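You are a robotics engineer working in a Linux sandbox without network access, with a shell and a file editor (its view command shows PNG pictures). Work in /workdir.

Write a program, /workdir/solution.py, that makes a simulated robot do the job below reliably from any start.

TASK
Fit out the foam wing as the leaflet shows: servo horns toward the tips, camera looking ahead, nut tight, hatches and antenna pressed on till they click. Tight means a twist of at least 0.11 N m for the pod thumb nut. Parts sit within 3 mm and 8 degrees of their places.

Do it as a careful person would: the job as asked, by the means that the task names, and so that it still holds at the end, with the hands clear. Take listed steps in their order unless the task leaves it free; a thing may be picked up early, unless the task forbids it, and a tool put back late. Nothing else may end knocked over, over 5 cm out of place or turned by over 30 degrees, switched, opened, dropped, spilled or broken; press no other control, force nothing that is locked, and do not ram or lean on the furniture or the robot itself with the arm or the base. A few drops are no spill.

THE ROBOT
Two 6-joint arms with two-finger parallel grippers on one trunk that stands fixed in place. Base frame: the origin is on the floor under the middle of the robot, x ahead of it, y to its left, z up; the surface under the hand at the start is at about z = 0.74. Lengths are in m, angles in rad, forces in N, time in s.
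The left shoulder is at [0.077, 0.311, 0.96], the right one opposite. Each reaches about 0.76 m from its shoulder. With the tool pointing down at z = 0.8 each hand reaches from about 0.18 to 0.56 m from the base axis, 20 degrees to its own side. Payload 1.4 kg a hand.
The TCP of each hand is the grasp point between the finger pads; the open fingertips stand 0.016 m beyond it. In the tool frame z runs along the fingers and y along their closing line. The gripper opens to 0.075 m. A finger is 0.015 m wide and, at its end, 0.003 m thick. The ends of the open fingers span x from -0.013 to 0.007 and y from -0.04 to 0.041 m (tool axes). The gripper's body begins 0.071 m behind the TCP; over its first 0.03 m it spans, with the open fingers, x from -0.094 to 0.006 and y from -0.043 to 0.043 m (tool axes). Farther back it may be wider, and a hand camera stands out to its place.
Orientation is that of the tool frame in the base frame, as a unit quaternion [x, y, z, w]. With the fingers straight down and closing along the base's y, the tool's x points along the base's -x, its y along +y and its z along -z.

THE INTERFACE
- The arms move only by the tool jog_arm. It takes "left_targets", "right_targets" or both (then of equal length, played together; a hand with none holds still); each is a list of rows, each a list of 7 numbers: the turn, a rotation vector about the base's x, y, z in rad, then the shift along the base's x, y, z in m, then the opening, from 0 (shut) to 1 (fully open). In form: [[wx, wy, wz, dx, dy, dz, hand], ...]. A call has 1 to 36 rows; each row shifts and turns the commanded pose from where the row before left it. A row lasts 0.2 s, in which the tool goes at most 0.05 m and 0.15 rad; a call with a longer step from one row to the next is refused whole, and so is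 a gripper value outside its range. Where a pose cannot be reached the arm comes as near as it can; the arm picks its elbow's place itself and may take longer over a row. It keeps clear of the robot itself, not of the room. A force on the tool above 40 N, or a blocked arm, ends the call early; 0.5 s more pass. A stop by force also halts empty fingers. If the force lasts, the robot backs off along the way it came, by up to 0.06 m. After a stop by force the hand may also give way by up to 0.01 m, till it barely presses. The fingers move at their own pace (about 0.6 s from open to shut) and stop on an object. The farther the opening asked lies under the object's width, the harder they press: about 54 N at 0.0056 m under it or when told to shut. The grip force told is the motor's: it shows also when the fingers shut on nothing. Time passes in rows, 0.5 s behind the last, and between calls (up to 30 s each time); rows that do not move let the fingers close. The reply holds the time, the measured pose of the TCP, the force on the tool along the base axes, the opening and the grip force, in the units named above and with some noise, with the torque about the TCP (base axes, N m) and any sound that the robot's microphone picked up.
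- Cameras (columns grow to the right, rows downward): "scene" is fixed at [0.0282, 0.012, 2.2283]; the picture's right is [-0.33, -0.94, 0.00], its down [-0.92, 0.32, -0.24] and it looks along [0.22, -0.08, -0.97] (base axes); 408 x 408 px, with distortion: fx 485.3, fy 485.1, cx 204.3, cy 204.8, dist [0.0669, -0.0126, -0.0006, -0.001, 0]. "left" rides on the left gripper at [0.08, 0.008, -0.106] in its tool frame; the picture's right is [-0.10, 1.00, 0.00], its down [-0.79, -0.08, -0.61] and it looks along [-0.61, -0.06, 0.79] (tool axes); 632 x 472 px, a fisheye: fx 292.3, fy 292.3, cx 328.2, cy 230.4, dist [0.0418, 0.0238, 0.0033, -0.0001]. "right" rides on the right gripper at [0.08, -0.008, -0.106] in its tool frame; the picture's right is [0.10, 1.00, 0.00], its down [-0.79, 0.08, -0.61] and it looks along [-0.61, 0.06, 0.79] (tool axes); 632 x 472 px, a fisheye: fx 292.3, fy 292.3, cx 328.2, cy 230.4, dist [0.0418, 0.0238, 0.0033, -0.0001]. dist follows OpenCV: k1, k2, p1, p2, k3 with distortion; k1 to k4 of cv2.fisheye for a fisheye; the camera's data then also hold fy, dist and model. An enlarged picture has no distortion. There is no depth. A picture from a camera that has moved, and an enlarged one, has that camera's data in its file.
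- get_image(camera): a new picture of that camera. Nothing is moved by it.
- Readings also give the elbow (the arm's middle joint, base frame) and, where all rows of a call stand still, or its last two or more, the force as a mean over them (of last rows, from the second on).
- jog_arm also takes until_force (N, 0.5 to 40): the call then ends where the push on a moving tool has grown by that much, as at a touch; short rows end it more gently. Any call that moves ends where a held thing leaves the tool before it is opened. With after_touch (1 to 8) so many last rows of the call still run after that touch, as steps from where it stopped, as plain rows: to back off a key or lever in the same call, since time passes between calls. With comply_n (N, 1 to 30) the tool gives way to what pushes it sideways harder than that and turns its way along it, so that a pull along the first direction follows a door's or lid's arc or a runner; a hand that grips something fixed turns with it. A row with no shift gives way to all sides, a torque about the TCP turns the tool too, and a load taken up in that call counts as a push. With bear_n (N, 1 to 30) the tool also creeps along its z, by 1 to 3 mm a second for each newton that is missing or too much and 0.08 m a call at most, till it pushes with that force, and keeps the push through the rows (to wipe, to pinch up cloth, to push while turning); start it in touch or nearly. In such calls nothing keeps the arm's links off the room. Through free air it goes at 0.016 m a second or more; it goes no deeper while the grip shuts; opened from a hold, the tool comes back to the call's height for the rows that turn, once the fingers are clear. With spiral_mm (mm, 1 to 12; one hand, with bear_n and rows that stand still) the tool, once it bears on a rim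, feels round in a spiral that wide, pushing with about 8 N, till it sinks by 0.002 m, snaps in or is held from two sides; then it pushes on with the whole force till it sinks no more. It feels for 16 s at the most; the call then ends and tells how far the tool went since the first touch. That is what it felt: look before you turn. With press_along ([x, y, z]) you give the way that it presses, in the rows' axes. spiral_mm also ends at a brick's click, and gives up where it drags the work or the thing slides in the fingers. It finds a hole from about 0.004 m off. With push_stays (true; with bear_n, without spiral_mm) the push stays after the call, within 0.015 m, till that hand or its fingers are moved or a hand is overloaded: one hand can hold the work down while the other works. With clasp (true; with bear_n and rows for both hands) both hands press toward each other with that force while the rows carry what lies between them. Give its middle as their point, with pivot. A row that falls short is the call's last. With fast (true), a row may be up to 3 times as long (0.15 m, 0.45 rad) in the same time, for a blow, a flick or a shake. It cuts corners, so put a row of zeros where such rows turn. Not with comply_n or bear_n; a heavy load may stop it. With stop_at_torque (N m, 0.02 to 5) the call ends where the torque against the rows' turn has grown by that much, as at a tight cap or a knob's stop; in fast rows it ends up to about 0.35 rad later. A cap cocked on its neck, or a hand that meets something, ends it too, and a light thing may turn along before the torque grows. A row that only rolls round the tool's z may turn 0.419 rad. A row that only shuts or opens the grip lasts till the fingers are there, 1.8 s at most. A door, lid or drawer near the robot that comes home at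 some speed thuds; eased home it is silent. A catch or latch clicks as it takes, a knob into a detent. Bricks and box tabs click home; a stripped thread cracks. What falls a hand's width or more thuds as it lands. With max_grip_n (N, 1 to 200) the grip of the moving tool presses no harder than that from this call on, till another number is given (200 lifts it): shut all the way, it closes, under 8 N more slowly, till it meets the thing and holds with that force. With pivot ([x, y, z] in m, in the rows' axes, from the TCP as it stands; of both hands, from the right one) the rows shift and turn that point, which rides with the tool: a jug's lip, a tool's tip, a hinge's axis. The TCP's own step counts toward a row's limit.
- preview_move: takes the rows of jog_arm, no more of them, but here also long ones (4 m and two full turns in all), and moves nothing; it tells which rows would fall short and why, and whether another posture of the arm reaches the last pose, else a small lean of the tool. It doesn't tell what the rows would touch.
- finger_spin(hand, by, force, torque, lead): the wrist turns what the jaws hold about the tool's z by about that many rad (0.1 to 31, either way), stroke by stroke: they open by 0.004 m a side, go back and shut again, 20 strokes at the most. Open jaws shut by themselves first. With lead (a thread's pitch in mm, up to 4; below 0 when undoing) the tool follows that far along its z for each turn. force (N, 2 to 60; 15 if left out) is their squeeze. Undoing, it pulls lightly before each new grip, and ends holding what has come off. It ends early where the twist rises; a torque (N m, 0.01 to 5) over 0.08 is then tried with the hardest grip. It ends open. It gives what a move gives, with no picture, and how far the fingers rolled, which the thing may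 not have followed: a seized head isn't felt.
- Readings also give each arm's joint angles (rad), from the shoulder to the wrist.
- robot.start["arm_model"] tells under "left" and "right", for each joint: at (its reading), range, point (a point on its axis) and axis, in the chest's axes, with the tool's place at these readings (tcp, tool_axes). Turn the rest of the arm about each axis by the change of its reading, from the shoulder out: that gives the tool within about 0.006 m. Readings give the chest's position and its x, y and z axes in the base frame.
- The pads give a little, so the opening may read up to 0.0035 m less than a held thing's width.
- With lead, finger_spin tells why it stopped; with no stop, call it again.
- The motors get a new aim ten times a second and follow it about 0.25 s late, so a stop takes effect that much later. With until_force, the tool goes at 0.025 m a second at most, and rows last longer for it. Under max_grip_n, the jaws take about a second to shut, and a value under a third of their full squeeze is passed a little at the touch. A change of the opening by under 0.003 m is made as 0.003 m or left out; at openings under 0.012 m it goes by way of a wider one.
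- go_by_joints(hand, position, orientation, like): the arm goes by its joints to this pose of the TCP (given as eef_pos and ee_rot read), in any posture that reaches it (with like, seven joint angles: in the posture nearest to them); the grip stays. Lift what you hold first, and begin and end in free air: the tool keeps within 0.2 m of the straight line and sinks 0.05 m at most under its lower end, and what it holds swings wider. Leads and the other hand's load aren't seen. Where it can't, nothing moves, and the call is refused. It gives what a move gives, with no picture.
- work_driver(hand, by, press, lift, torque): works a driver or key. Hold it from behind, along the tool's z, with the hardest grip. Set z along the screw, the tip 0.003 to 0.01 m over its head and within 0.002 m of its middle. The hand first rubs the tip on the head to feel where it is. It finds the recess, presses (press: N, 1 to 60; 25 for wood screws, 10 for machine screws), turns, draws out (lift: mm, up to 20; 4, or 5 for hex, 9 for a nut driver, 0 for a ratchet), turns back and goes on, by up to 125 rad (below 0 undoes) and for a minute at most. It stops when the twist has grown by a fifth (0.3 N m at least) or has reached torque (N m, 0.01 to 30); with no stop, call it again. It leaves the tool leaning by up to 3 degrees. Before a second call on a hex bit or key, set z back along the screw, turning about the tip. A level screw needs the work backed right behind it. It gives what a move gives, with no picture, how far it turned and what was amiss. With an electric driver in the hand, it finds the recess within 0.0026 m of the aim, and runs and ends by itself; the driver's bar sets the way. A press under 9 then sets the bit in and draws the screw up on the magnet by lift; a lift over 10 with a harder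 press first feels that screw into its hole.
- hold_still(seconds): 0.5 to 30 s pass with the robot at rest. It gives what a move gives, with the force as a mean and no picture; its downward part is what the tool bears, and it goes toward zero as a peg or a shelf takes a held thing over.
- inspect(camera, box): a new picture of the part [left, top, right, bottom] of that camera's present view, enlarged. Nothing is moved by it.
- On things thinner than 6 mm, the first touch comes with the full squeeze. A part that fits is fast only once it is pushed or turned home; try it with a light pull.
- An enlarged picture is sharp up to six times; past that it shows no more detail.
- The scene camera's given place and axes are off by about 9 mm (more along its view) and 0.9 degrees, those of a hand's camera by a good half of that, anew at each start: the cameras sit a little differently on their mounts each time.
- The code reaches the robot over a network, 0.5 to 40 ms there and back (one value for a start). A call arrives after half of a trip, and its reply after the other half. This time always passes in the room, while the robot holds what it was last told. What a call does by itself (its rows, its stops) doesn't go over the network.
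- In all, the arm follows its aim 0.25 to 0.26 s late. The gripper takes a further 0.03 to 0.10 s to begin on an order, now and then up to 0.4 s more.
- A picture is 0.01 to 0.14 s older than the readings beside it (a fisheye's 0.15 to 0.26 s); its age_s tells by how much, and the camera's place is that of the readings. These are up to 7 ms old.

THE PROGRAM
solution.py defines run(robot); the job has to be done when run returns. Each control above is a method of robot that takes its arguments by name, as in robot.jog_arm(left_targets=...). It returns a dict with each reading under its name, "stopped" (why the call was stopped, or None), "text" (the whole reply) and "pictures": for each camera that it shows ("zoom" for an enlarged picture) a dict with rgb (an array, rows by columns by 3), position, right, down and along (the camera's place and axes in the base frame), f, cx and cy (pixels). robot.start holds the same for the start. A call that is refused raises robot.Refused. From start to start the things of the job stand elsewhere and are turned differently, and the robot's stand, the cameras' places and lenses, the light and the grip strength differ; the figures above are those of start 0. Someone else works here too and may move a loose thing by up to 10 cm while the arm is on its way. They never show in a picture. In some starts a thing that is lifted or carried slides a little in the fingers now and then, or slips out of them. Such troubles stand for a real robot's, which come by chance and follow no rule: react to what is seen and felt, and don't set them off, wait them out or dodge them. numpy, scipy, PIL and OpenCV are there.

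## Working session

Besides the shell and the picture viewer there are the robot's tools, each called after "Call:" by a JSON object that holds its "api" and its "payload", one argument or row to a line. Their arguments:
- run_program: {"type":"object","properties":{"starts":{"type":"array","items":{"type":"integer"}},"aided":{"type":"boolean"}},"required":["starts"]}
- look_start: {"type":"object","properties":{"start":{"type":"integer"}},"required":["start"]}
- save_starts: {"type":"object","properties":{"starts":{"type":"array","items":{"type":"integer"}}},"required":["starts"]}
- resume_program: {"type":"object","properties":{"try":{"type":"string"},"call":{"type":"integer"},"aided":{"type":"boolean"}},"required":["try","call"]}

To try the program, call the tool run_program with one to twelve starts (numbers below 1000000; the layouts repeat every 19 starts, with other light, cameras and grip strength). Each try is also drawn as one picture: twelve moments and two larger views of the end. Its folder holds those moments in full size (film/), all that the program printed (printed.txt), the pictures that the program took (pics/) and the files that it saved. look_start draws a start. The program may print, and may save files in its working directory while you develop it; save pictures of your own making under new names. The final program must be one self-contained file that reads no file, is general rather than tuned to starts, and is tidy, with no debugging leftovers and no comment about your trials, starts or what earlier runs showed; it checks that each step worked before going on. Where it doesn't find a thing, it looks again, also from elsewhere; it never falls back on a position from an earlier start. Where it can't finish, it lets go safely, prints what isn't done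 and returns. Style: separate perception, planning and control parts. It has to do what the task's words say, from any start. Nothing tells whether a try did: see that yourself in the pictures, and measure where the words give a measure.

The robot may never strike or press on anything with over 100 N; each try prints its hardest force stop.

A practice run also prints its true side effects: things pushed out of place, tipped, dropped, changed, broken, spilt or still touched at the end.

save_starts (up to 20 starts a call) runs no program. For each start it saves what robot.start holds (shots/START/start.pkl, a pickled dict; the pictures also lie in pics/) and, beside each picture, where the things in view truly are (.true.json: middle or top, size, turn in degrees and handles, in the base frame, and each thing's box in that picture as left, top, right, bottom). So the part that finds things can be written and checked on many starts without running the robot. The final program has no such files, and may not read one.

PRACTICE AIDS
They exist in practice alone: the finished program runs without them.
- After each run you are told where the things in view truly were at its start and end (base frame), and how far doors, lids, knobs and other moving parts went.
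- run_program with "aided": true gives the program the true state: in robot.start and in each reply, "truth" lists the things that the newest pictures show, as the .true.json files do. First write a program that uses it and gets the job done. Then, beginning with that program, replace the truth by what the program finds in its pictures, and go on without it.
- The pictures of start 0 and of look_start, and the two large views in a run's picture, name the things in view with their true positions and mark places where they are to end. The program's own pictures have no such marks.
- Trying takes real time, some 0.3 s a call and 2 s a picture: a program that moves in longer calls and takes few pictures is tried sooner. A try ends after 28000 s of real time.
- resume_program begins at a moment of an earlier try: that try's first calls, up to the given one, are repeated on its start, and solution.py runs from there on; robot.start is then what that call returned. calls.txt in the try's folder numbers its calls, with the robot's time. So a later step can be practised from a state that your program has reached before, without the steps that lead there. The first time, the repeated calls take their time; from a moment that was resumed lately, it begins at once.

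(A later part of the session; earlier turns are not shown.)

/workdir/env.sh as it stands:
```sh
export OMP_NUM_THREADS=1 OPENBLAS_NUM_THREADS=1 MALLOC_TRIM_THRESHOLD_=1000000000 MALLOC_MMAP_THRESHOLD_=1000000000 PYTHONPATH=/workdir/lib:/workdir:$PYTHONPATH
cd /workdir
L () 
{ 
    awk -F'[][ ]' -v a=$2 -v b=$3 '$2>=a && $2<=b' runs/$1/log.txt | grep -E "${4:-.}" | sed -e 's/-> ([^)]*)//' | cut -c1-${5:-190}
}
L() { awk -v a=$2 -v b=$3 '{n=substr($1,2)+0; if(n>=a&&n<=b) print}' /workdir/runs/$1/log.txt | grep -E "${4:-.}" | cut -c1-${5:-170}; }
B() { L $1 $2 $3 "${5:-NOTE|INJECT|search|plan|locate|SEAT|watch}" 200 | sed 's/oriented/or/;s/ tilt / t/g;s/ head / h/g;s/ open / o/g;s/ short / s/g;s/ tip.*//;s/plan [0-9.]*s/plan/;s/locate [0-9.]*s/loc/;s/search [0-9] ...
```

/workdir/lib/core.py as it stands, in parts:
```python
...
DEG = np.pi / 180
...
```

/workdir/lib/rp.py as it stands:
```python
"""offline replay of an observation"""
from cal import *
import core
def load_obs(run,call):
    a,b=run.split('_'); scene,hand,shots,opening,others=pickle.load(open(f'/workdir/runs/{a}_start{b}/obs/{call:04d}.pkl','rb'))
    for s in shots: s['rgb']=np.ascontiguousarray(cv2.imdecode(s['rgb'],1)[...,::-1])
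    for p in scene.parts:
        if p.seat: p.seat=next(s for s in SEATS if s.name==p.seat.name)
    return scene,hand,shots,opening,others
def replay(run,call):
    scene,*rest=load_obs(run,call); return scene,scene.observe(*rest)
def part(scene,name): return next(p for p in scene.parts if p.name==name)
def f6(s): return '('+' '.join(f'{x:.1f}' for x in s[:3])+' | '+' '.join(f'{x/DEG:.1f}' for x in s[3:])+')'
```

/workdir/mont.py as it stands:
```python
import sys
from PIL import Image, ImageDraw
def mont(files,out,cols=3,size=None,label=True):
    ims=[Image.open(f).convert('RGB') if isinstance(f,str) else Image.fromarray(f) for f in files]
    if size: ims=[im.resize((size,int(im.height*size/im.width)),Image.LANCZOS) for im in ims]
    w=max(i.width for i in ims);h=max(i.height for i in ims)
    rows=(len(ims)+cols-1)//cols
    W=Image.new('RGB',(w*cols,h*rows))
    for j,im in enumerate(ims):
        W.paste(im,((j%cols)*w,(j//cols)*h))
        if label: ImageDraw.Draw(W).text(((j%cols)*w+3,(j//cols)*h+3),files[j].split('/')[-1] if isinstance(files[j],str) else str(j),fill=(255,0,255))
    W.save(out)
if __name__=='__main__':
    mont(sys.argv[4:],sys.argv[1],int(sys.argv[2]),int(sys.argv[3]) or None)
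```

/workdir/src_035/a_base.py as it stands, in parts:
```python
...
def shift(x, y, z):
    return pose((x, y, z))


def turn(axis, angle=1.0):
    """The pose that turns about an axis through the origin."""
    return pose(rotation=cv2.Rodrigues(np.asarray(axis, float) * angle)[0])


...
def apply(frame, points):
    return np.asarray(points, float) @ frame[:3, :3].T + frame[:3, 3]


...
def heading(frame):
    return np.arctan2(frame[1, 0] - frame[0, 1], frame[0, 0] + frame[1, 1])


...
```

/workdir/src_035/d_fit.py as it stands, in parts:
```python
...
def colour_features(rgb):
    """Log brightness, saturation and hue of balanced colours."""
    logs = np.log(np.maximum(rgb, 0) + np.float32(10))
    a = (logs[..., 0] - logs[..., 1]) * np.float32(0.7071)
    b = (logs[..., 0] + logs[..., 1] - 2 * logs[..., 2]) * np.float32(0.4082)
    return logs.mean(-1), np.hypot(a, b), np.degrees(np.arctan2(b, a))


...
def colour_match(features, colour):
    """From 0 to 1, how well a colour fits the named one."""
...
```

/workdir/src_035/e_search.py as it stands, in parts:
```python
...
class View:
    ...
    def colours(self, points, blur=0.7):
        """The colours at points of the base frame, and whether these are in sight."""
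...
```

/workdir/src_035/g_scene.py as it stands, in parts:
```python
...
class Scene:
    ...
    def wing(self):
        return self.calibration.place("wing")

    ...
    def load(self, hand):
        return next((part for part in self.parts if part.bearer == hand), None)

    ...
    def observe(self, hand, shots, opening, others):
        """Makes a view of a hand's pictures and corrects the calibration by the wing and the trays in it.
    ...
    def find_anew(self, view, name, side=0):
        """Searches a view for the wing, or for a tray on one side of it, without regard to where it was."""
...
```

View /workdir/v/a.png

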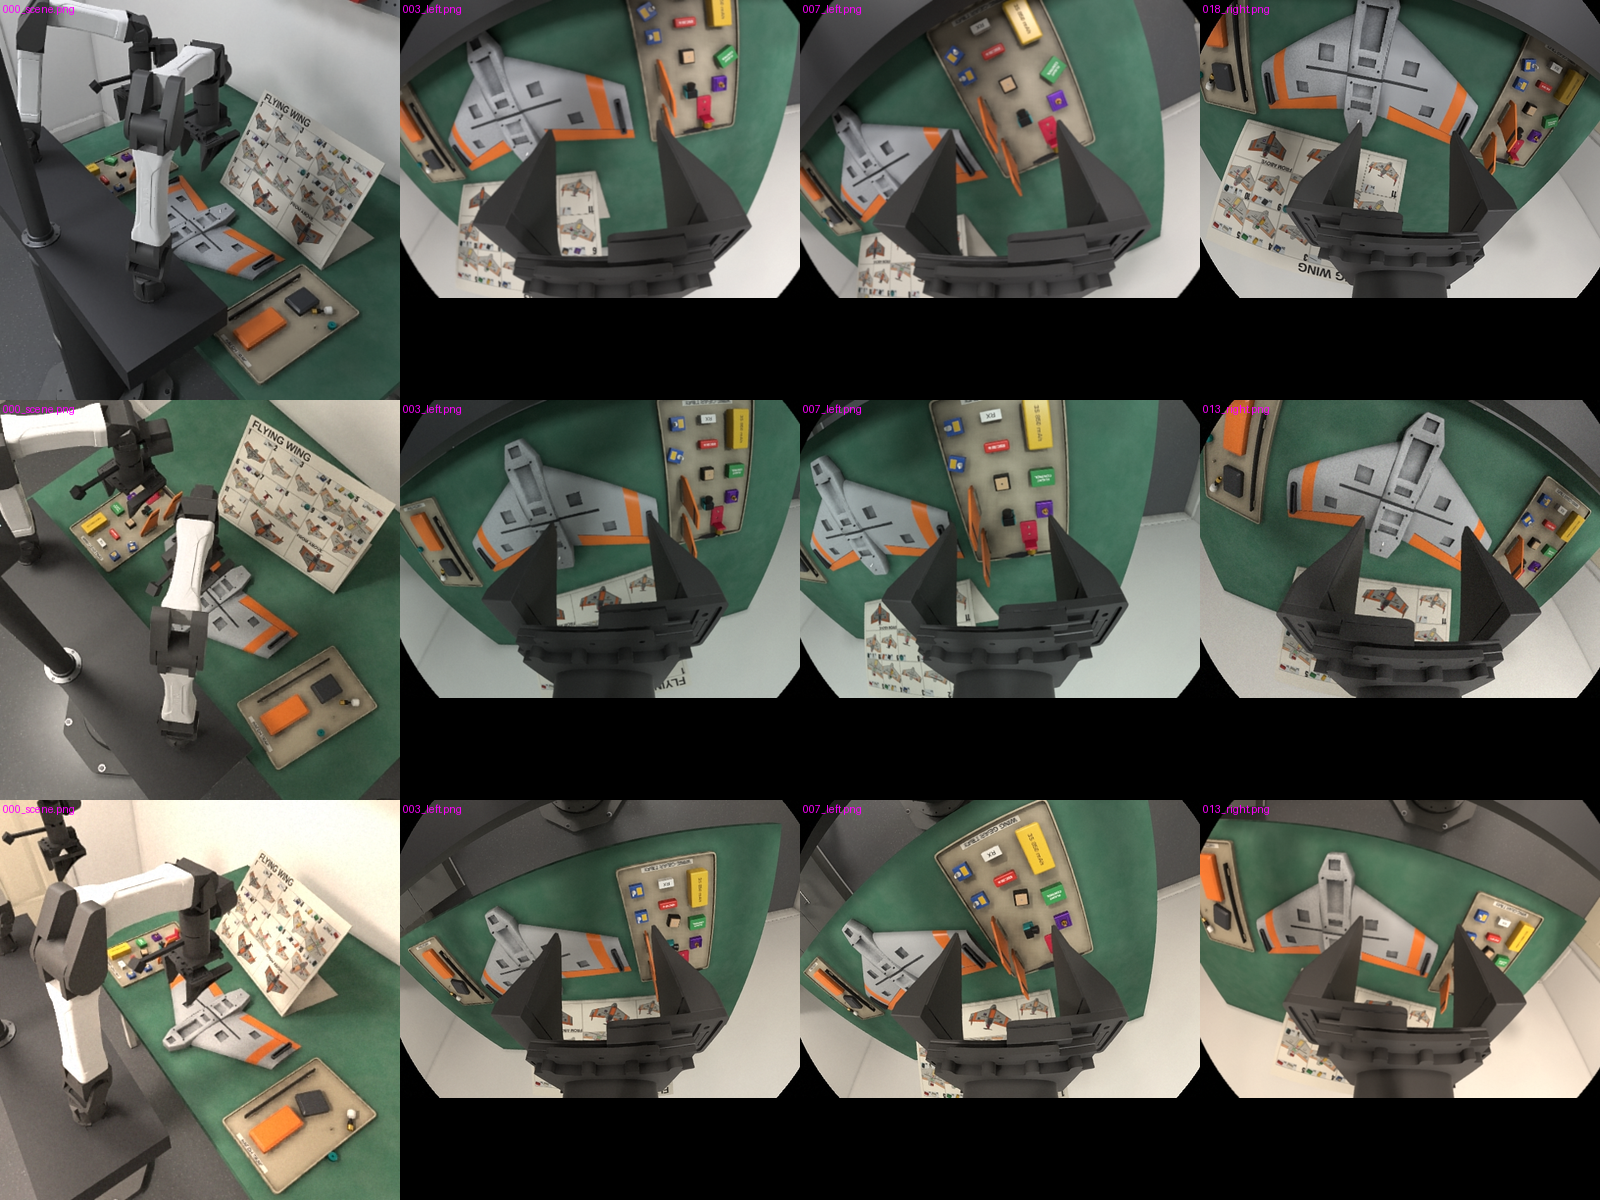

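```bash
cd /workdir; source env.sh; ls runs | sed 's/_start.*//' | uniq -c | tail -8; for r in 031 032 033 034; do ls -d runs/${r}_* | sed 's/.*start//' | tr '\n' ' '; echo; done; cat > t37.py <<'EOF'
from rp import *
import glob,sys,time
PL=np.array([(x,y,a) for x in range(160,301,7) for y in range(-150,151,12) for a in range(-24,25,3)],float)
def on_card(y,s): # s along the card from its foot
    y,s=np.broadcast_arrays(y,s); return np.stack([s*math.sin(25*DEG),y,s*math.cos(25*DEG)],-1).reshape(-1,3)
ys=np.arange(-200,201,20.); ss=np.arange(15,200,30.)
inner=np.vstack([on_card(ys,8),on_card(200,ss),on_card(-200,ss)])
outer=np.vstack([on_card(ys,0)-8*X,on_card(220,ss),on_card(-220,ss)])
def scores(view,wing):
    fr=np.array([wing@shift(x,y,0)@turn(Z,a*DEG) for x,y,a in PL])
    def green(p):
        pts=np.einsum('nij,kj->nki',fr[:,:3,:3],p)+fr[:,None,:3,3]
        c,s=view.colours(pts); return colour_match(colour_features(c),'table'),s
    gi,si=green(inner); go,so=green(outer)
    return (go*(1-gi)*si*so-gi*si).sum(1)
for run in sys.argv[1:]:
    a,b=run.split('_'); calls=[int(f[-8:-4]) for f in sorted(glob.glob(f'runs/{a}_start{b}/obs/*.pkl'))][:7]
    tot=0; out=[]
    for n,c in enumerate(calls):
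        scene,hand,shots,op,oth=load_obs(run,c)
        if op<70 and n>3: break
        view=scene.observe(hand,shots,op,oth)
        if not scene.wing_seen and not scene.find_anew(view,'wing'): out.append('-'); continue
        t=time.time(); s=scores(view,scene.wing); tot=tot+s
        i,j=s.argmax(),tot.argmax(); out.append(f'{hand[0]}{PL[i].astype(int).tolist()}:{s[i]:.0f}')
    print(run,int(b)%19,' '.join(out),'=>',PL[j].astype(int).tolist(),f'{tot[j]:.0f}',f'wing {heading(scene.wing)/DEG:.0f} {time.time()-t:.1f}s',flush=True)
EOF
python3 t37.py $(for k in $(seq 200 211); do echo 035_$k; done)
```

```text
      2 029
      7 030
      4 031
     12 032
     12 033
      6 034
     12 035
      1 036
11 13 6 7 
0 1 10 11 13 2 3 4 5 6 8 9 
100 101 102 103 104 105 106 107 108 109 110 111 
120 121 122 123 124 125 
035_200 10 l[202, 6, 0]:19 l[202, 18, 0]:9 l[160, 42, 24]:1 r[209, 6, 0]:24 r[202, -6, 3]:18 => [209, 6, 0] 65 wing 2 1.2s
035_201 11 l[209, -102, -6]:17 l[209, -102, -6]:18 l[181, 138, 21]:1 r[209, -102, -6]:22 r[216, -114, -6]:20 r[209, -150, -9]:13 => [216, -114, -6] 84 wing 1 1.2s
035_202 12 l[237, 66, 12]:17 l[244, 54, 9]:14 r[230, 126, 9]:15 r[244, 30, 9]:17 l[160, 114, 9]:3 l[160, 54, 15]:2 => [244, 54, 9] 62 wing -1 1.0s
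035_203 13 l[216, 114, 12]:15 l[237, 18, 12]:10 r[237, 6, 12]:17 r[223, 66, 12]:14 => [244, 6, 12] 50 wing -2 1.2s
035_204 14 l[195, -78, -6]:18 l[160, -102, 6]:4 l[167, 42, 21]:1 r[195, -90, -3]:27 r[188, -126, -3]:17 => [188, -90, -3] 63 wing 1 1.2s
035_205 15 - - l[181, -54, 3]:11 l[188, -54, 3]:24 r[188, -18, 3]:14 r[188, -54, 3]:23 r[188, -66, 3]:14 => [188, -66, 3] 79 wing -1 1.2s
035_206 16 l[223, 42, -18]:14 l[230, 78, -15]:10 r[230, 66, -15]:20 r[230, 66, -15]:15 => [230, 66, -15] 57 wing 2 1.2s
035_207 17 l[181, 18, -3]:18 l[195, 42, 6]:9 l[181, 6, 0]:24 r[174, 18, 0]:26 r[181, 6, -3]:16 => [181, 18, 0] 82 wing 0 1.2s
035_208 18 l[223, 102, -6]:23 l[223, 114, -6]:17 r[223, 102, -6]:14 r[230, 126, -9]:19 => [230, 102, -6] 72 wing -1 1.2s
035_209 0 l[244, 42, -9]:14 l[244, 42, -9]:16 r[251, 90, -3]:15 r[244, 18, -6]:17 => [244, 30, -6] 60 wing 1 1.2s
035_210 1 l[209, -102, -6]:9 l[223, -102, -3]:18 r[216, -90, -3]:19 r[216, -102, -3]:20 => [216, -102, 0] 66 wing 2 1.3s
035_211 2 l[209, 54, -18]:14 l[216, 90, -18]:13 r[216, 66, -9]:6 r[223, 90, -15]:23 - r[160, 66, 24]:1 r[160, -150, -12]:1 => [223, 78, -12] 53 wing 0 1.0s
```

```bash
cd /workdir; source env.sh; cat >> t37.py <<'EOF'
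    import json
    d=json.load(open(f'runs/{a}_start{b}/pics/000_scene.json')); im=cv2.imread(f'runs/{a}_start{b}/pics/000_scene.png')
    R=np.array([d['right'],d['down'],d['along']]); C=np.array(d['position'])*1000
    def pr(p): q=(p-C)@R.T; return cv2.projectPoints(q,np.zeros(3),np.zeros(3),np.array([[d['f'],0,d['cx']],[0,d.get('fy',d['f']),d['cy']],[0,0,1]]),np.array(d['dist'],float))[0].reshape(-1,2)
    F=scene.wing@shift(*PL[j][:2],0)@turn(Z,PL[j][2]*DEG)
    cv2.polylines(im,[pr(apply(F,on_card(np.array([-210,210,210,-210]),np.array([0,0,297,297])))).round().astype(np.int32)],True,(0,0,255))
    cv2.polylines(im,[pr(apply(scene.wing,np.array([(-140,0,20),(40,-215,15),(140,0,20),(40,215,15.)]))).round().astype(np.int32)],True,(255,0,0))
    cv2.imwrite(f'v/lf_{run}.png',im)
EOF
python3 t37.py 032_3 032_4 032_5 032_6 032_8 032_9 031_7 035_204 035_206 035_201 035_211 035_203; python3 mont.py v/a.png 4 400 v/lf_*.png
```

```text
032_3 3 l[167, -114, -24]:2 l[223, -78, 6]:16 l[223, -54, 6]:15 l[223, -54, -3]:3 r[223, -78, 6]:17 r[216, -54, 6]:17 r[160, 102, 24]:3 => [223, -78, 6] 62 wing -3 1.0s
032_4 4 l[195, -54, 0]:14 l[188, -42, 3]:16 l[251, -18, 15]:5 r[195, -30, -3]:21 r[195, -54, -3]:18 l[167, 102, 21]:3 l[160, 78, 12]:2 => [195, -30, -3] 69 wing 0 1.0s
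032_5 5 l[188, -54, 3]:11 l[195, -66, 9]:18 l[195, -42, 6]:23 r[195, -54, 6]:20 r[195, -90, 6]:17 r[160, 114, 24]:2 r[160, 150, -6]:2 => [202, -54, 6] 85 wing 0 1.0s
032_6 6 l[209, -30, 3]:16 l[223, -90, 6]:24 r[209, -90, 3]:14 r[216, -90, 6]:22 - l[160, 90, 18]:3 l[160, 66, 21]:2 => [223, -90, 6] 75 wing -0 0.9s
032_8 8 - l[195, 102, 3]:15 l[195, 102, 3]:22 r[188, 126, 3]:16 r[195, 66, 6]:17 - l[160, 102, -6]:6 => [195, 102, 3] 74 wing 2 1.0s
032_9 9 l[174, -126, -18]:5 l[160, -150, 21]:0 r[230, 30, -21]:17 r[230, 18, -18]:17 => [237, 30, -21] 32 wing 2 1.2s
031_7 7 l[237, -30, 12]:13 l[223, -42, 12]:13 l[223, -30, 9]:16 r[230, -42, 9]:17 r[230, -30, 6]:17 => [230, -30, 9] 69 wing 2 1.2s
035_204 14 l[195, -78, -6]:18 l[160, -102, 6]:4 l[167, 42, 21]:1 r[195, -90, -3]:27 r[188, -126, -3]:17 => [188, -90, -3] 63 wing 1 1.2s
035_206 16 l[223, 42, -18]:14 l[230, 78, -15]:10 r[230, 66, -15]:20 r[230, 66, -15]:15 => [230, 66, -15] 57 wing 2 1.2s
035_201 11 l[209, -102, -6]:17 l[209, -102, -6]:18 l[181, 138, 21]:1 r[209, -102, -6]:22 r[216, -114, -6]:20 r[209, -150, -9]:13 => [216, -114, -6] 84 wing 1 1.2s
035_211 2 l[209, 54, -18]:14 l[216, 90, -18]:13 r[216, 66, -9]:6 r[223, 90, -15]:23 - r[160, 66, 24]:1 r[160, -150, -12]:1 => [223, 78, -12] 53 wing 0 1.0s
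035_203 13 l[216, 114, 12]:15 l[237, 18, 12]:10 r[237, 6, 12]:17 r[223, 66, 12]:14 => [244, 6, 12] 50 wing -2 1.2s
```

View /workdir/v/a.png

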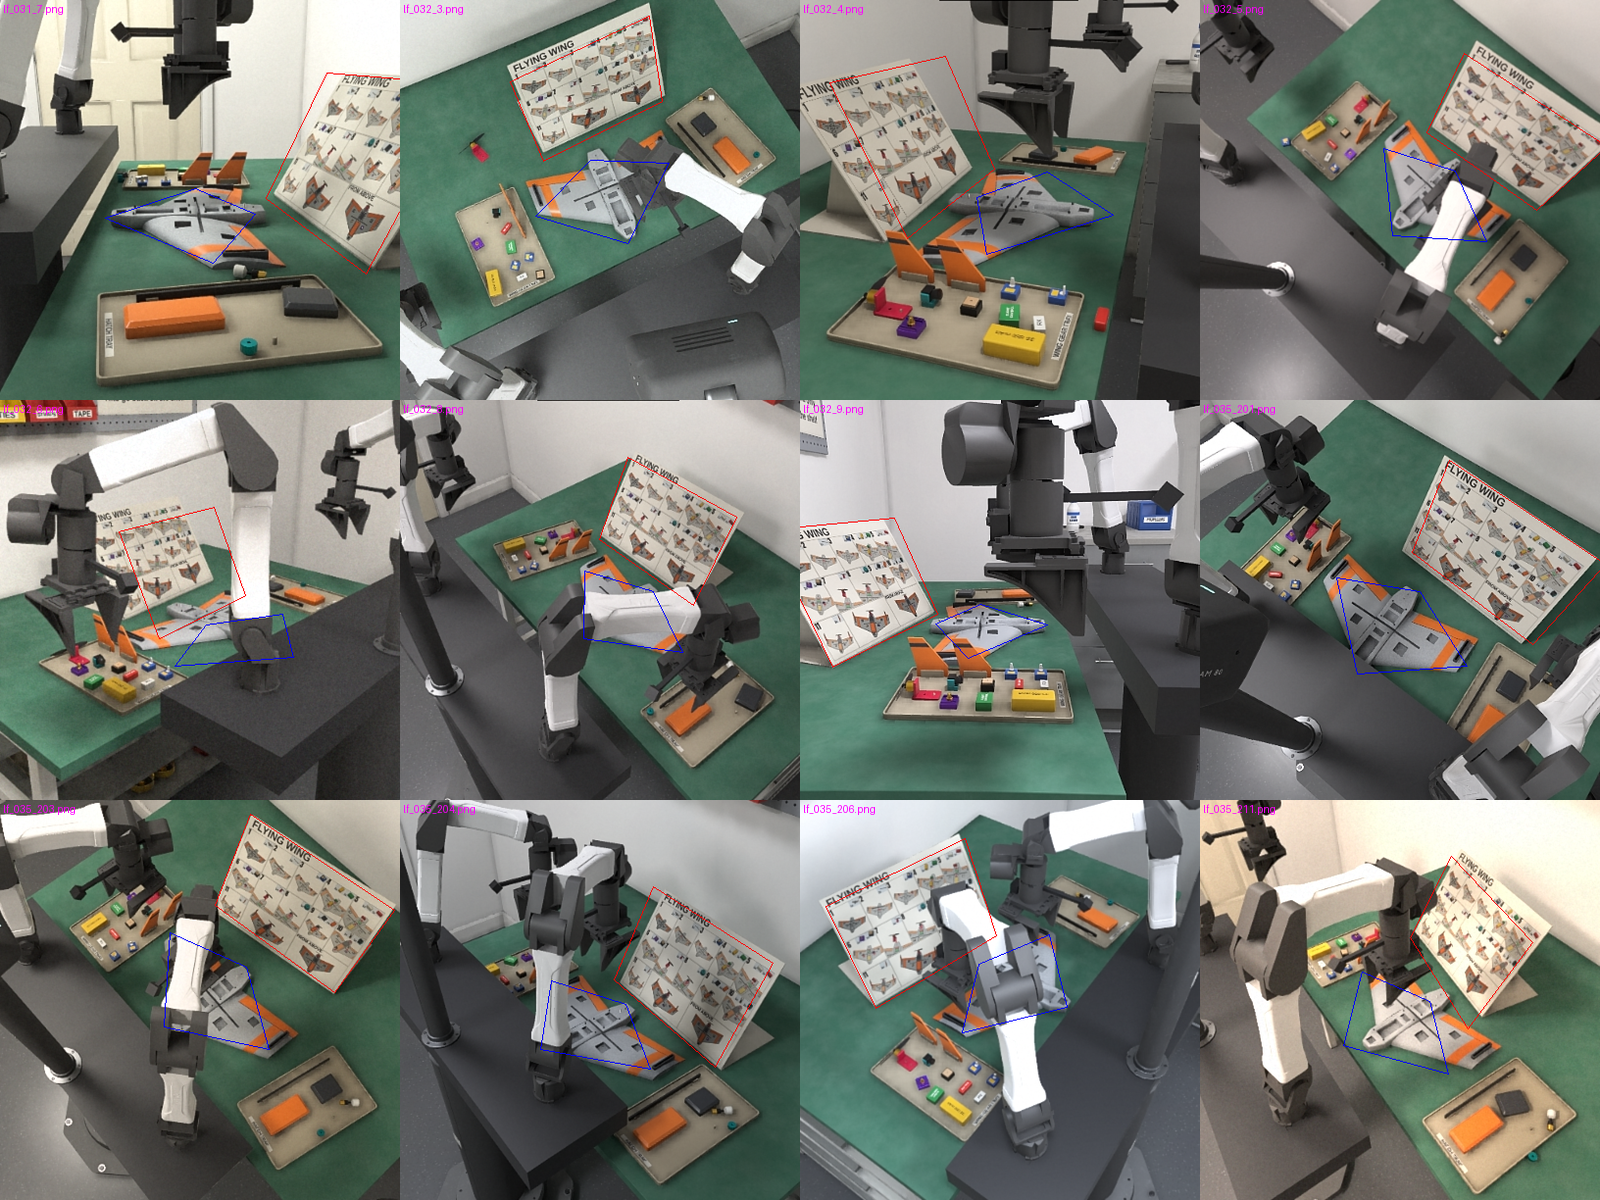

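```bash
cd /workdir; cat src/i_plan.py | head -330
```

```text
# ======================================================================================
# Planning: grasps, ways to bring a part to its seat, routes and viewpoints
# ======================================================================================

RAISES = np.array([0, 4, 9, 16, 26, 40.0])      # heights over a grasp at which the hand must be free
LEAST_ROOM = 1.2
GRAZING = -1.5          # the room left where fingertips may touch what a part lies on
CRUISE_ROOM = 25.0
LEAST_MARGIN = 0.07
TIP_DOWN = DOWNWARD @ shift(0, 0, -TIP)         # an upright tool with its fingertips at the origin
DOWN = (-Z,)            # the directions of a view from above
NUT_OPENING, SOCKET_OPENING = 26, 28
ROLL_STEP = 5 * DEG
MEETING = np.array([385.0, 0.0, 935.0])         # where one hand takes a part over from the other
STAND_OFF = shift(0, 0, -40)                    # the way of a tool back from a part in the air
OFFERS = np.array([turn(Z, yaw * DEG) @ turn(Y, -tilt * DEG) @ turn(Z, roll * DEG) @ DOWNWARD for yaw in range(0, 360, 20)
                   for tilt in range(15, 106, 15) for roll in range(0, 360, 20)])
CORNER_DEPTH = 4.0      # how much deeper than its middle a part's lowest corner goes into a pocket


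@dataclass
class Grasps:
    """Poses of the tool in a part's frame that share their orientation, each with a cost."""
    tools: np.ndarray
    costs: np.ndarray
    width: float


def grasps_toward(kind, grip, closing, approach):
    """Grasps of a pair of faces from one direction, at several places and depths."""
    rotation = np.array([np.cross(closing, approach), closing, approach]).T
    size = np.array(grip.high, float) - grip.low
    narrow = np.sort(np.delete(size, grip.axis))[0]
    spans = [[low + length / 2] if axis == grip.axis else np.arange(low + 0.25, low + length, 0.5)
             for axis, (low, length) in enumerate(zip(grip.low, size))]
    face = np.stack(np.meshgrid(*spans), -1).reshape(-1, 3) @ rotation
    sections, spare = np.array(FINGER_SECTIONS)[::-1].T, max(np.ptp(face[:, 0]) - 11, 0) / 2
    tools, costs = [], []
    for aside in np.linspace(-spare, spare, 2 * min(math.ceil(spare / 4), 3) + 1) + face[:, 0].mean():
        x = face[:, 0] - aside - 1
        first = face[np.abs(x + 1) < 4, 2].min()
        for bite in (3, 4.5, 6, 8, 11, 15):
            z = face[:, 2] - first - bite + TIP
            held = face[(z < TIP) & (z > -5) & (x < 5) & (x > np.interp(z, sections[0], sections[1]))]
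            depth = min(len(held) / 4 / min(narrow, 12), bite)
            if depth > 2.4:
                lever = rotation @ held.mean(0) - kind.centre
                tools.append(pose(rotation @ (aside + 1, face[0, 1], first + bite - TIP), rotation))
                costs.append(grip.cost + 0.6 * (5 / depth) ** 2 + 0.5 * np.linalg.norm(lever) / kind.shape.extent
                             + lever[:2] @ lever[:2] / 15 ** 2)
    spheres = hand_spheres(size[grip.axis] + 1)
    room = kind.shape.clearance(carried(np.array(tools), spheres[:, :3]).reshape(-1, 3)).reshape(len(tools), -1) - spheres[:, 3]
    free = np.all(room > -4 * kind.thin * (spheres[:, 2] > 0), 1)       # a fin's hull stands out over its foot
    order = [number for number in np.argsort(costs) if free[number]]
    return Grasps(np.array(tools)[order], np.array(costs)[order], size[grip.axis]) if order else None


@functools.lru_cache(maxsize=None)
def grasp_families(name):
    """All grasps of a kind of part, less those that only repeat another one by its symmetry."""
    kind, families = KINDS[name], []
    for grip, sign, angle in itertools.product(kind.grips, (1, -1), np.arange(24) * 15 * DEG):
        closing = sign * np.eye(3)[grip.axis]
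        approach = turn(closing, angle)[:3, :3] @ np.roll(closing, 1)
        repeats = any(np.allclose((symmetry @ family.tools[0])[:3, 1:3].T, (closing, approach), atol=0.01)
                      for symmetry in kind.symmetries[1:] for family in families)
        if not repeats and (family := grasps_toward(kind, grip, closing, approach)):
            families.append(family)
    return families


def other_hand(hand):
    return HANDS[1 - HANDS.index(hand)]


def raised(tools, heights, way=Z):
    """The poses moved along a direction by each of the heights; this adds an axis to the stack."""
    result = np.repeat(tools[..., None, :, :], len(heights), -3)
    result[..., :3, 3] += np.outer(heights, way)
    return result


def way_out(tool):
    """The steepest direction in which open fingers slide off a part."""
    return unit(Z - tool[2, 1] * tool[:3, 1])


def tipped(kind, frame, tool):
    """The move that tips a part onto an edge, from which it falls back, so that its tool leans less."""
    corners, centre, way = apply(frame, kind.shape.corners), apply(frame, kind.centre), unit(tool[:3, 2] * (1, 1, 0))
    floor = corners[:, 2].min()
    base = ((corners[corners[:, 2] < floor + 1.5] - centre) @ way).max()
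    angle = np.clip(math.atan2(base, centre[2] - floor) - 12 * DEG, 0, 30 * DEG)
    move = shift(*centre) @ turn(np.cross(Z, way), angle) @ shift(*-centre)
    return shift(0, 0, floor - apply(move, corners)[:, 2].min()) @ move


@dataclass
class Hold:
    """How a hand takes or leaves a part at one place."""
    hand: str
    frame: np.ndarray       # the part's pose
    symmetry: np.ndarray    # the turn of the part that the grasp refers to
    grasp: np.ndarray
    width: float
    opening: float
    offset: np.ndarray      # takes the part from its pose to where it is let go
    least_room: float

    @property
    def tool(self):
        return self.offset @ self.frame @ self.symmetry @ self.grasp

    @property
    def short(self):
        """How far over its seat the part is let go."""
        return self.offset[2, 3]


@dataclass
class Carry:
    """One way of a part: to a seat, or else to a stop on the table, or if it is not left at all, to the other hand."""
    cost: float = np.inf
    take: Hold = None
    leave: Hold = None
    seat: Seat = None


class Site:
    """Rates the grasps with which a hand can take or leave a part in a given pose."""

    def __init__(self, planner, hand, kind, families, frame, obstacles, taking, seat=None, least_room=LEAST_ROOM):
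        self.planner, self.calibration, self.hand, self.kind, self.families = planner, planner.calibration, hand, kind, families
        self.frame, self.obstacles, self.taking, self.seat, self.least_room = frame, obstacles, taking, seat, least_room
        self.symmetries, self.rated = kind.symmetries if kind else [np.eye(4)], {}
        frames = frame @ np.array(self.symmetries)
        self.bounds = self.reach_cost(frames[:, None] @ np.array([family.tools[0] for family in families]), 0.1)
        self.bound = self.bounds.min(0)

    def reach_cost(self, tools, leniency=0.0):
        margin = self.calibration.margin(self.hand, raised(tools, RAISES[[0, -1]])).min(-1) + leniency
        tilt, skew_grip = np.arccos(np.clip(-tools[..., 2, 2], -1, 1)), np.abs(tools[..., 2, 1])
        cost = 0.8 * (tilt / (45 * DEG)) ** 2 + 40 * np.maximum(0.3 - margin, 0) ** 2 + 2 * skew_grip
        fits = (margin > (LEAST_MARGIN if self.taking or self.least_room > 0 else -0.03)) & (skew_grip < 0.6) & (tilt < 80 * DEG)
        if self.seat:
            lean = -np.sign(tools[..., 2, 0]) * tilt / DEG
            fits &= (lean > self.seat.leans[0]) & (lean < self.seat.leans[1])
        return np.where(fits, cost, np.inf)

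    def options(self, width, tool):
        """The (opening, offset of letting go, cost) to choose from."""
        if self.taking:
            return [(max(width + 2 * slack, 12), np.eye(4), 0) for slack in (4.5, 2.8)]
        if self.seat:
            heights = np.linspace(0, self.seat.caught, 1 + math.ceil(self.seat.caught / 1.8))
            heights = np.r_[heights, self.seat.caught + np.array([1.5, 3])] if self.least_room < 0 else heights
            offsets = [(shift(0, 0, height), 0.5 * share + share ** 4) for height, share in zip(heights, heights / self.seat.caught)]
        elif self.kind.topples and self.frame[2, 2] > 0.9:
            offsets = [(np.eye(4), 0)]
        else:
            offsets = [(np.eye(4), 0), (shift(0, 0, 5), 1.7)]
            offsets += [(shift(0, 0, 2) @ tipped(self.kind, self.frame, tool), 1.5)] if tool[2, 2] > -0.8 else []
        return [(max(width + 4, 12), *entry) for entry in offsets]

    def rate(self, number):
        """For each grasp of a family its cost here and the hold that has this cost."""
        if number not in self.rated:
            family = self.families[number]
            costs, holds = np.full(len(family.tools), np.inf), [None] * len(family.tools)
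            for index in np.argsort(self.bounds[:, number])[:8]:
                if self.bounds[index, number] + 0.3 >= costs.min():
                    break
                symmetry = self.symmetries[index]
                for opening, offset, extra in self.options(family.width, self.frame @ symmetry @ family.tools[0]):
                    tools = offset @ self.frame @ symmetry @ family.tools
                    cost = self.reach_cost(tools) + extra + self.planner.misgivings(self.hand, tools)
                    cost[cost < costs] += self.room_cost(tools[cost < costs], opening, family.width)
                    for better in np.flatnonzero(cost < costs):
                        costs[better] = cost[better]
                        holds[better] = Hold(self.hand, self.frame, symmetry, family.tools[better], family.width, opening, offset,
                                             self.least_room)
            self.rated[number] = costs, holds
        return self.rated[number]

    def room_cost(self, tools, opening, width):
        if not len(tools):
            return 0
        kinematics = self.calibration.kinematics[self.hand]
        room = self.obstacles.room_for_arm(kinematics, tools, opening, 4)
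        if (free := room > self.least_room).any():
            sweep = raised(tools[free], RAISES[1:], way_out(tools[0]))
            room[free] = np.minimum(room[free], self.obstacles.room_for_arm(kinematics, sweep, opening, 4).min(-1))
        room = np.minimum(room, (opening - width) / 2) if self.taking else room
        return np.where(room > self.least_room, (4 - room) ** 2 / 7, np.inf)

    def least(self, number):
        return (self.rate(number)[0] + self.families[number].costs).min()

    def least_with(self, extras, limit):
        """The least cost here, if it is under a limit, with an extra cost for each family."""
        best = np.inf
        for number in np.argsort(self.bound + extras):
            if self.bound[number] + extras[number] < min(best, limit):
                best = min(best, self.least(number) + extras[number])
        return best


def best_carry(source, target, limit=np.inf):
    """The cheapest carry from one site to another that costs less than `limit`."""
    best = Carry(limit)
    bounds = source.bound + target.bound + [family.costs[0] for family in source.families]
    for number in np.argsort(bounds):
        if bounds[number] >= best.cost:
            break
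        if source.least(number) + target.bound[number] < best.cost:
            (take_costs, takes), (leave_costs, leaves) = source.rate(number), target.rate(number)
            costs = take_costs + leave_costs + source.families[number].costs
            if costs.min() < best.cost:
                best = Carry(costs.min(), takes[costs.argmin()], leaves[costs.argmin()], target.seat)
    return best if best.take else Carry()


def cheapest(carries):
    return min(carries, key=lambda carry: carry.cost, default=Carry())


def leaned(foot, wing, step):
    """The move that turns about a point and shifts by a step given in the wing's axes."""
    frame = pose(foot, wing[:3, :3])
    return frame @ from_step(step) @ inv(frame)


def slot_axes(seat):
    """The directions along and across a slot."""
    return np.eye(2) if seat.kind == "fin" else np.eye(2)[::-1]


def way_in(seat, corner):
    """The lean of a part, and the offsets from its seat, with which it comes to the seat's mouth.  It
    dips into a pocket with one corner, and into a slot with one end."""
    body = KINDS[seat.kind].shape.solids[0]
    if seat.fit == "pocket":
        dip = np.minimum((CORNER_DEPTH / 2 - corner * np.array(seat.rise) / 2) / (body.high[:2] - 1), 15 * DEG)
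        aside, heights = -2 * corner, (9, 4, 1.7 - 0.65 * body.radius)
    elif seat.fit == "slot":
        along = slot_axes(seat)[0]
        dip, aside, heights = along * (7 if seat.kind == "fin" else 3) * DEG, -4 * corner * along, (12, 6)
    else:
        dip, aside, heights = np.zeros(2), np.zeros(2), (9, 4, 1.5)
    return np.r_[-corner[1] * dip[1], corner[0] * dip[0], 0], [np.r_[aside, seat.rim + height] for height in heights]


class Planner:
    """Chooses hands, grasps, stops and routes for the scene as it is known."""
    DETOUR = 2.5        # what setting a part down on the way costs
    HANDOVER = 4.5      # what passing it from hand to hand costs

    def __init__(self, scene):
        self.scene, self.calibration = scene, scene.calibration
        self.shunned = []       # the holds that have not worked

    def misgivings(self, hand, tools):
        """What some poses cost for being at the place of one that has not worked, and the more if they are like it."""
        costs = np.zeros(len(tools))
        for hold in self.shunned:
            near = np.linalg.norm(tools[:, :3, 3] - hold.tool[:3, 3], axis=1) < 30
            alike = np.einsum("nij,ij->n", tools[:, :3, :3], hold.tool[:3, :3]) > 1 + 2 * math.cos(20 * DEG)
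            costs += (hold.hand == hand) * near * (0.8 + 2.5 * alike)
        return costs

    def obstacles(self, *left_out):
        return Obstacles(self.scene.furniture() + self.scene.lying(*left_out))

    def sites(self, part, frame, obstacles, taking, seat=None, least_room=LEAST_ROOM):
        return [Site(self, hand, part.kind, grasp_families(part.name), frame, obstacles, taking, seat, least_room) for hand in HANDS]

    def plan(self, part, seat):
        """The first carry of the cheapest way to bring a lying part to its seat."""
        obstacles = self.obstacles(part)
        sources = self.sites(part, self.scene.where(part), obstacles, True)
        targets = self.sites(part, self.scene.wing @ seat.frame, obstacles, False, seat)
        best = cheapest(map(best_carry, sources, targets))
        if best.cost > 2 * self.DETOUR:
            best = cheapest([best, self.by_way_of_stop(part, seat, sources, targets, best.cost - self.DETOUR)])
        if best.cost > self.HANDOVER + 3:
            best = cheapest([best, self.by_way_of_hand(part, seat, sources, best.cost - self.HANDOVER)])
        if not best.take:
            sources = self.sites(part, self.scene.where(part), obstacles, True, least_room=GRAZING)
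            best = self.by_way_of_hand(part, seat, sources, np.inf)
            if not (best.take and part.kind.thin):
                best = cheapest([best, self.by_way_of_stop(part, seat, sources, targets, best.cost - self.DETOUR)])
        return best

    def by_way_of_hand(self, part, seat, sources, limit):
        """A carry that only picks a part up, for the other hand to take it over."""
        best = Carry(limit)
        for source in sources:
            targets, picks = self.ends_for(part, other_hand(source.hand), seat), []
            for number in np.argsort(source.bound)[:16]:
                costs, holds = source.rate(number)
                costs = costs + source.families[number].costs
                picks += [(costs[index], holds[index]) for index in np.argsort(costs)[:2]]
            for cost, hold in sorted(picks, key=lambda pair: pair[0])[:4]:
                if cost + (4 if best.take else 1) < best.cost:
                    onward = self.take_over(part.kind, inv(hold.symmetry @ hold.grasp), hold.width, targets, best.cost - cost)
                    best = cheapest([best, Carry(cost + onward.cost, hold)])
        return Carry(best.cost + self.HANDOVER, best.take) if best.take else Carry()

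    def ends_for(self, part, hand, seat):
        """The sites at which a hand can leave a part that is bound for a seat, each with a cost."""
        seats = [seat] + [other for other in self.free_sockets() if part.name == "fin" and other is not seat]
        return [(Site(self, hand, part.kind, grasp_families(part.name), self.scene.wing @ end.frame, self.obstacles(part), False, end),
                 self.DETOUR * (end is not seat)) for end in seats]

    def take_over(self, kind, held, width, targets, limit=np.inf):
        """The cheapest carry, under a limit, to one of some sites of a part that the other hand has in the
        pose `held` in its tool."""
        aloft, best = shift(0, 0, 2 * TABLE), Carry(limit)
        giver = Obstacles([(fingers(round(width + 5)), aloft), (HAND_BACK, aloft)])
        ways = np.array([shift(*share * STAND_OFF[:3, 3]) for share in (0, 0.4, 1)])
        for target, extra in targets:
            bounds = target.bound + extra + [family.costs[0] for family in target.families]
            for number, symmetry in itertools.product(np.argsort(bounds)[:12], kind.symmetries[::math.ceil(len(kind.symmetries) / 8)]):
                if bounds[number] + 0.5 >= best.cost:
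                    break
                family, tools = target.families[number], held @ symmetry @ target.families[number].tools
                costs, opening = target.rate(number)[0] + family.costs + extra, min(family.width + 16, FULL_OPENING)
                if (hopeful := costs + 0.5 < best.cost).any():
                    spheres = hand_spheres(opening - 8)
                    room = giver.room(carried(aloft @ tools[hopeful, None] @ ways, spheres[:, :3]), spheres[:, 3], 16).min(1)
```

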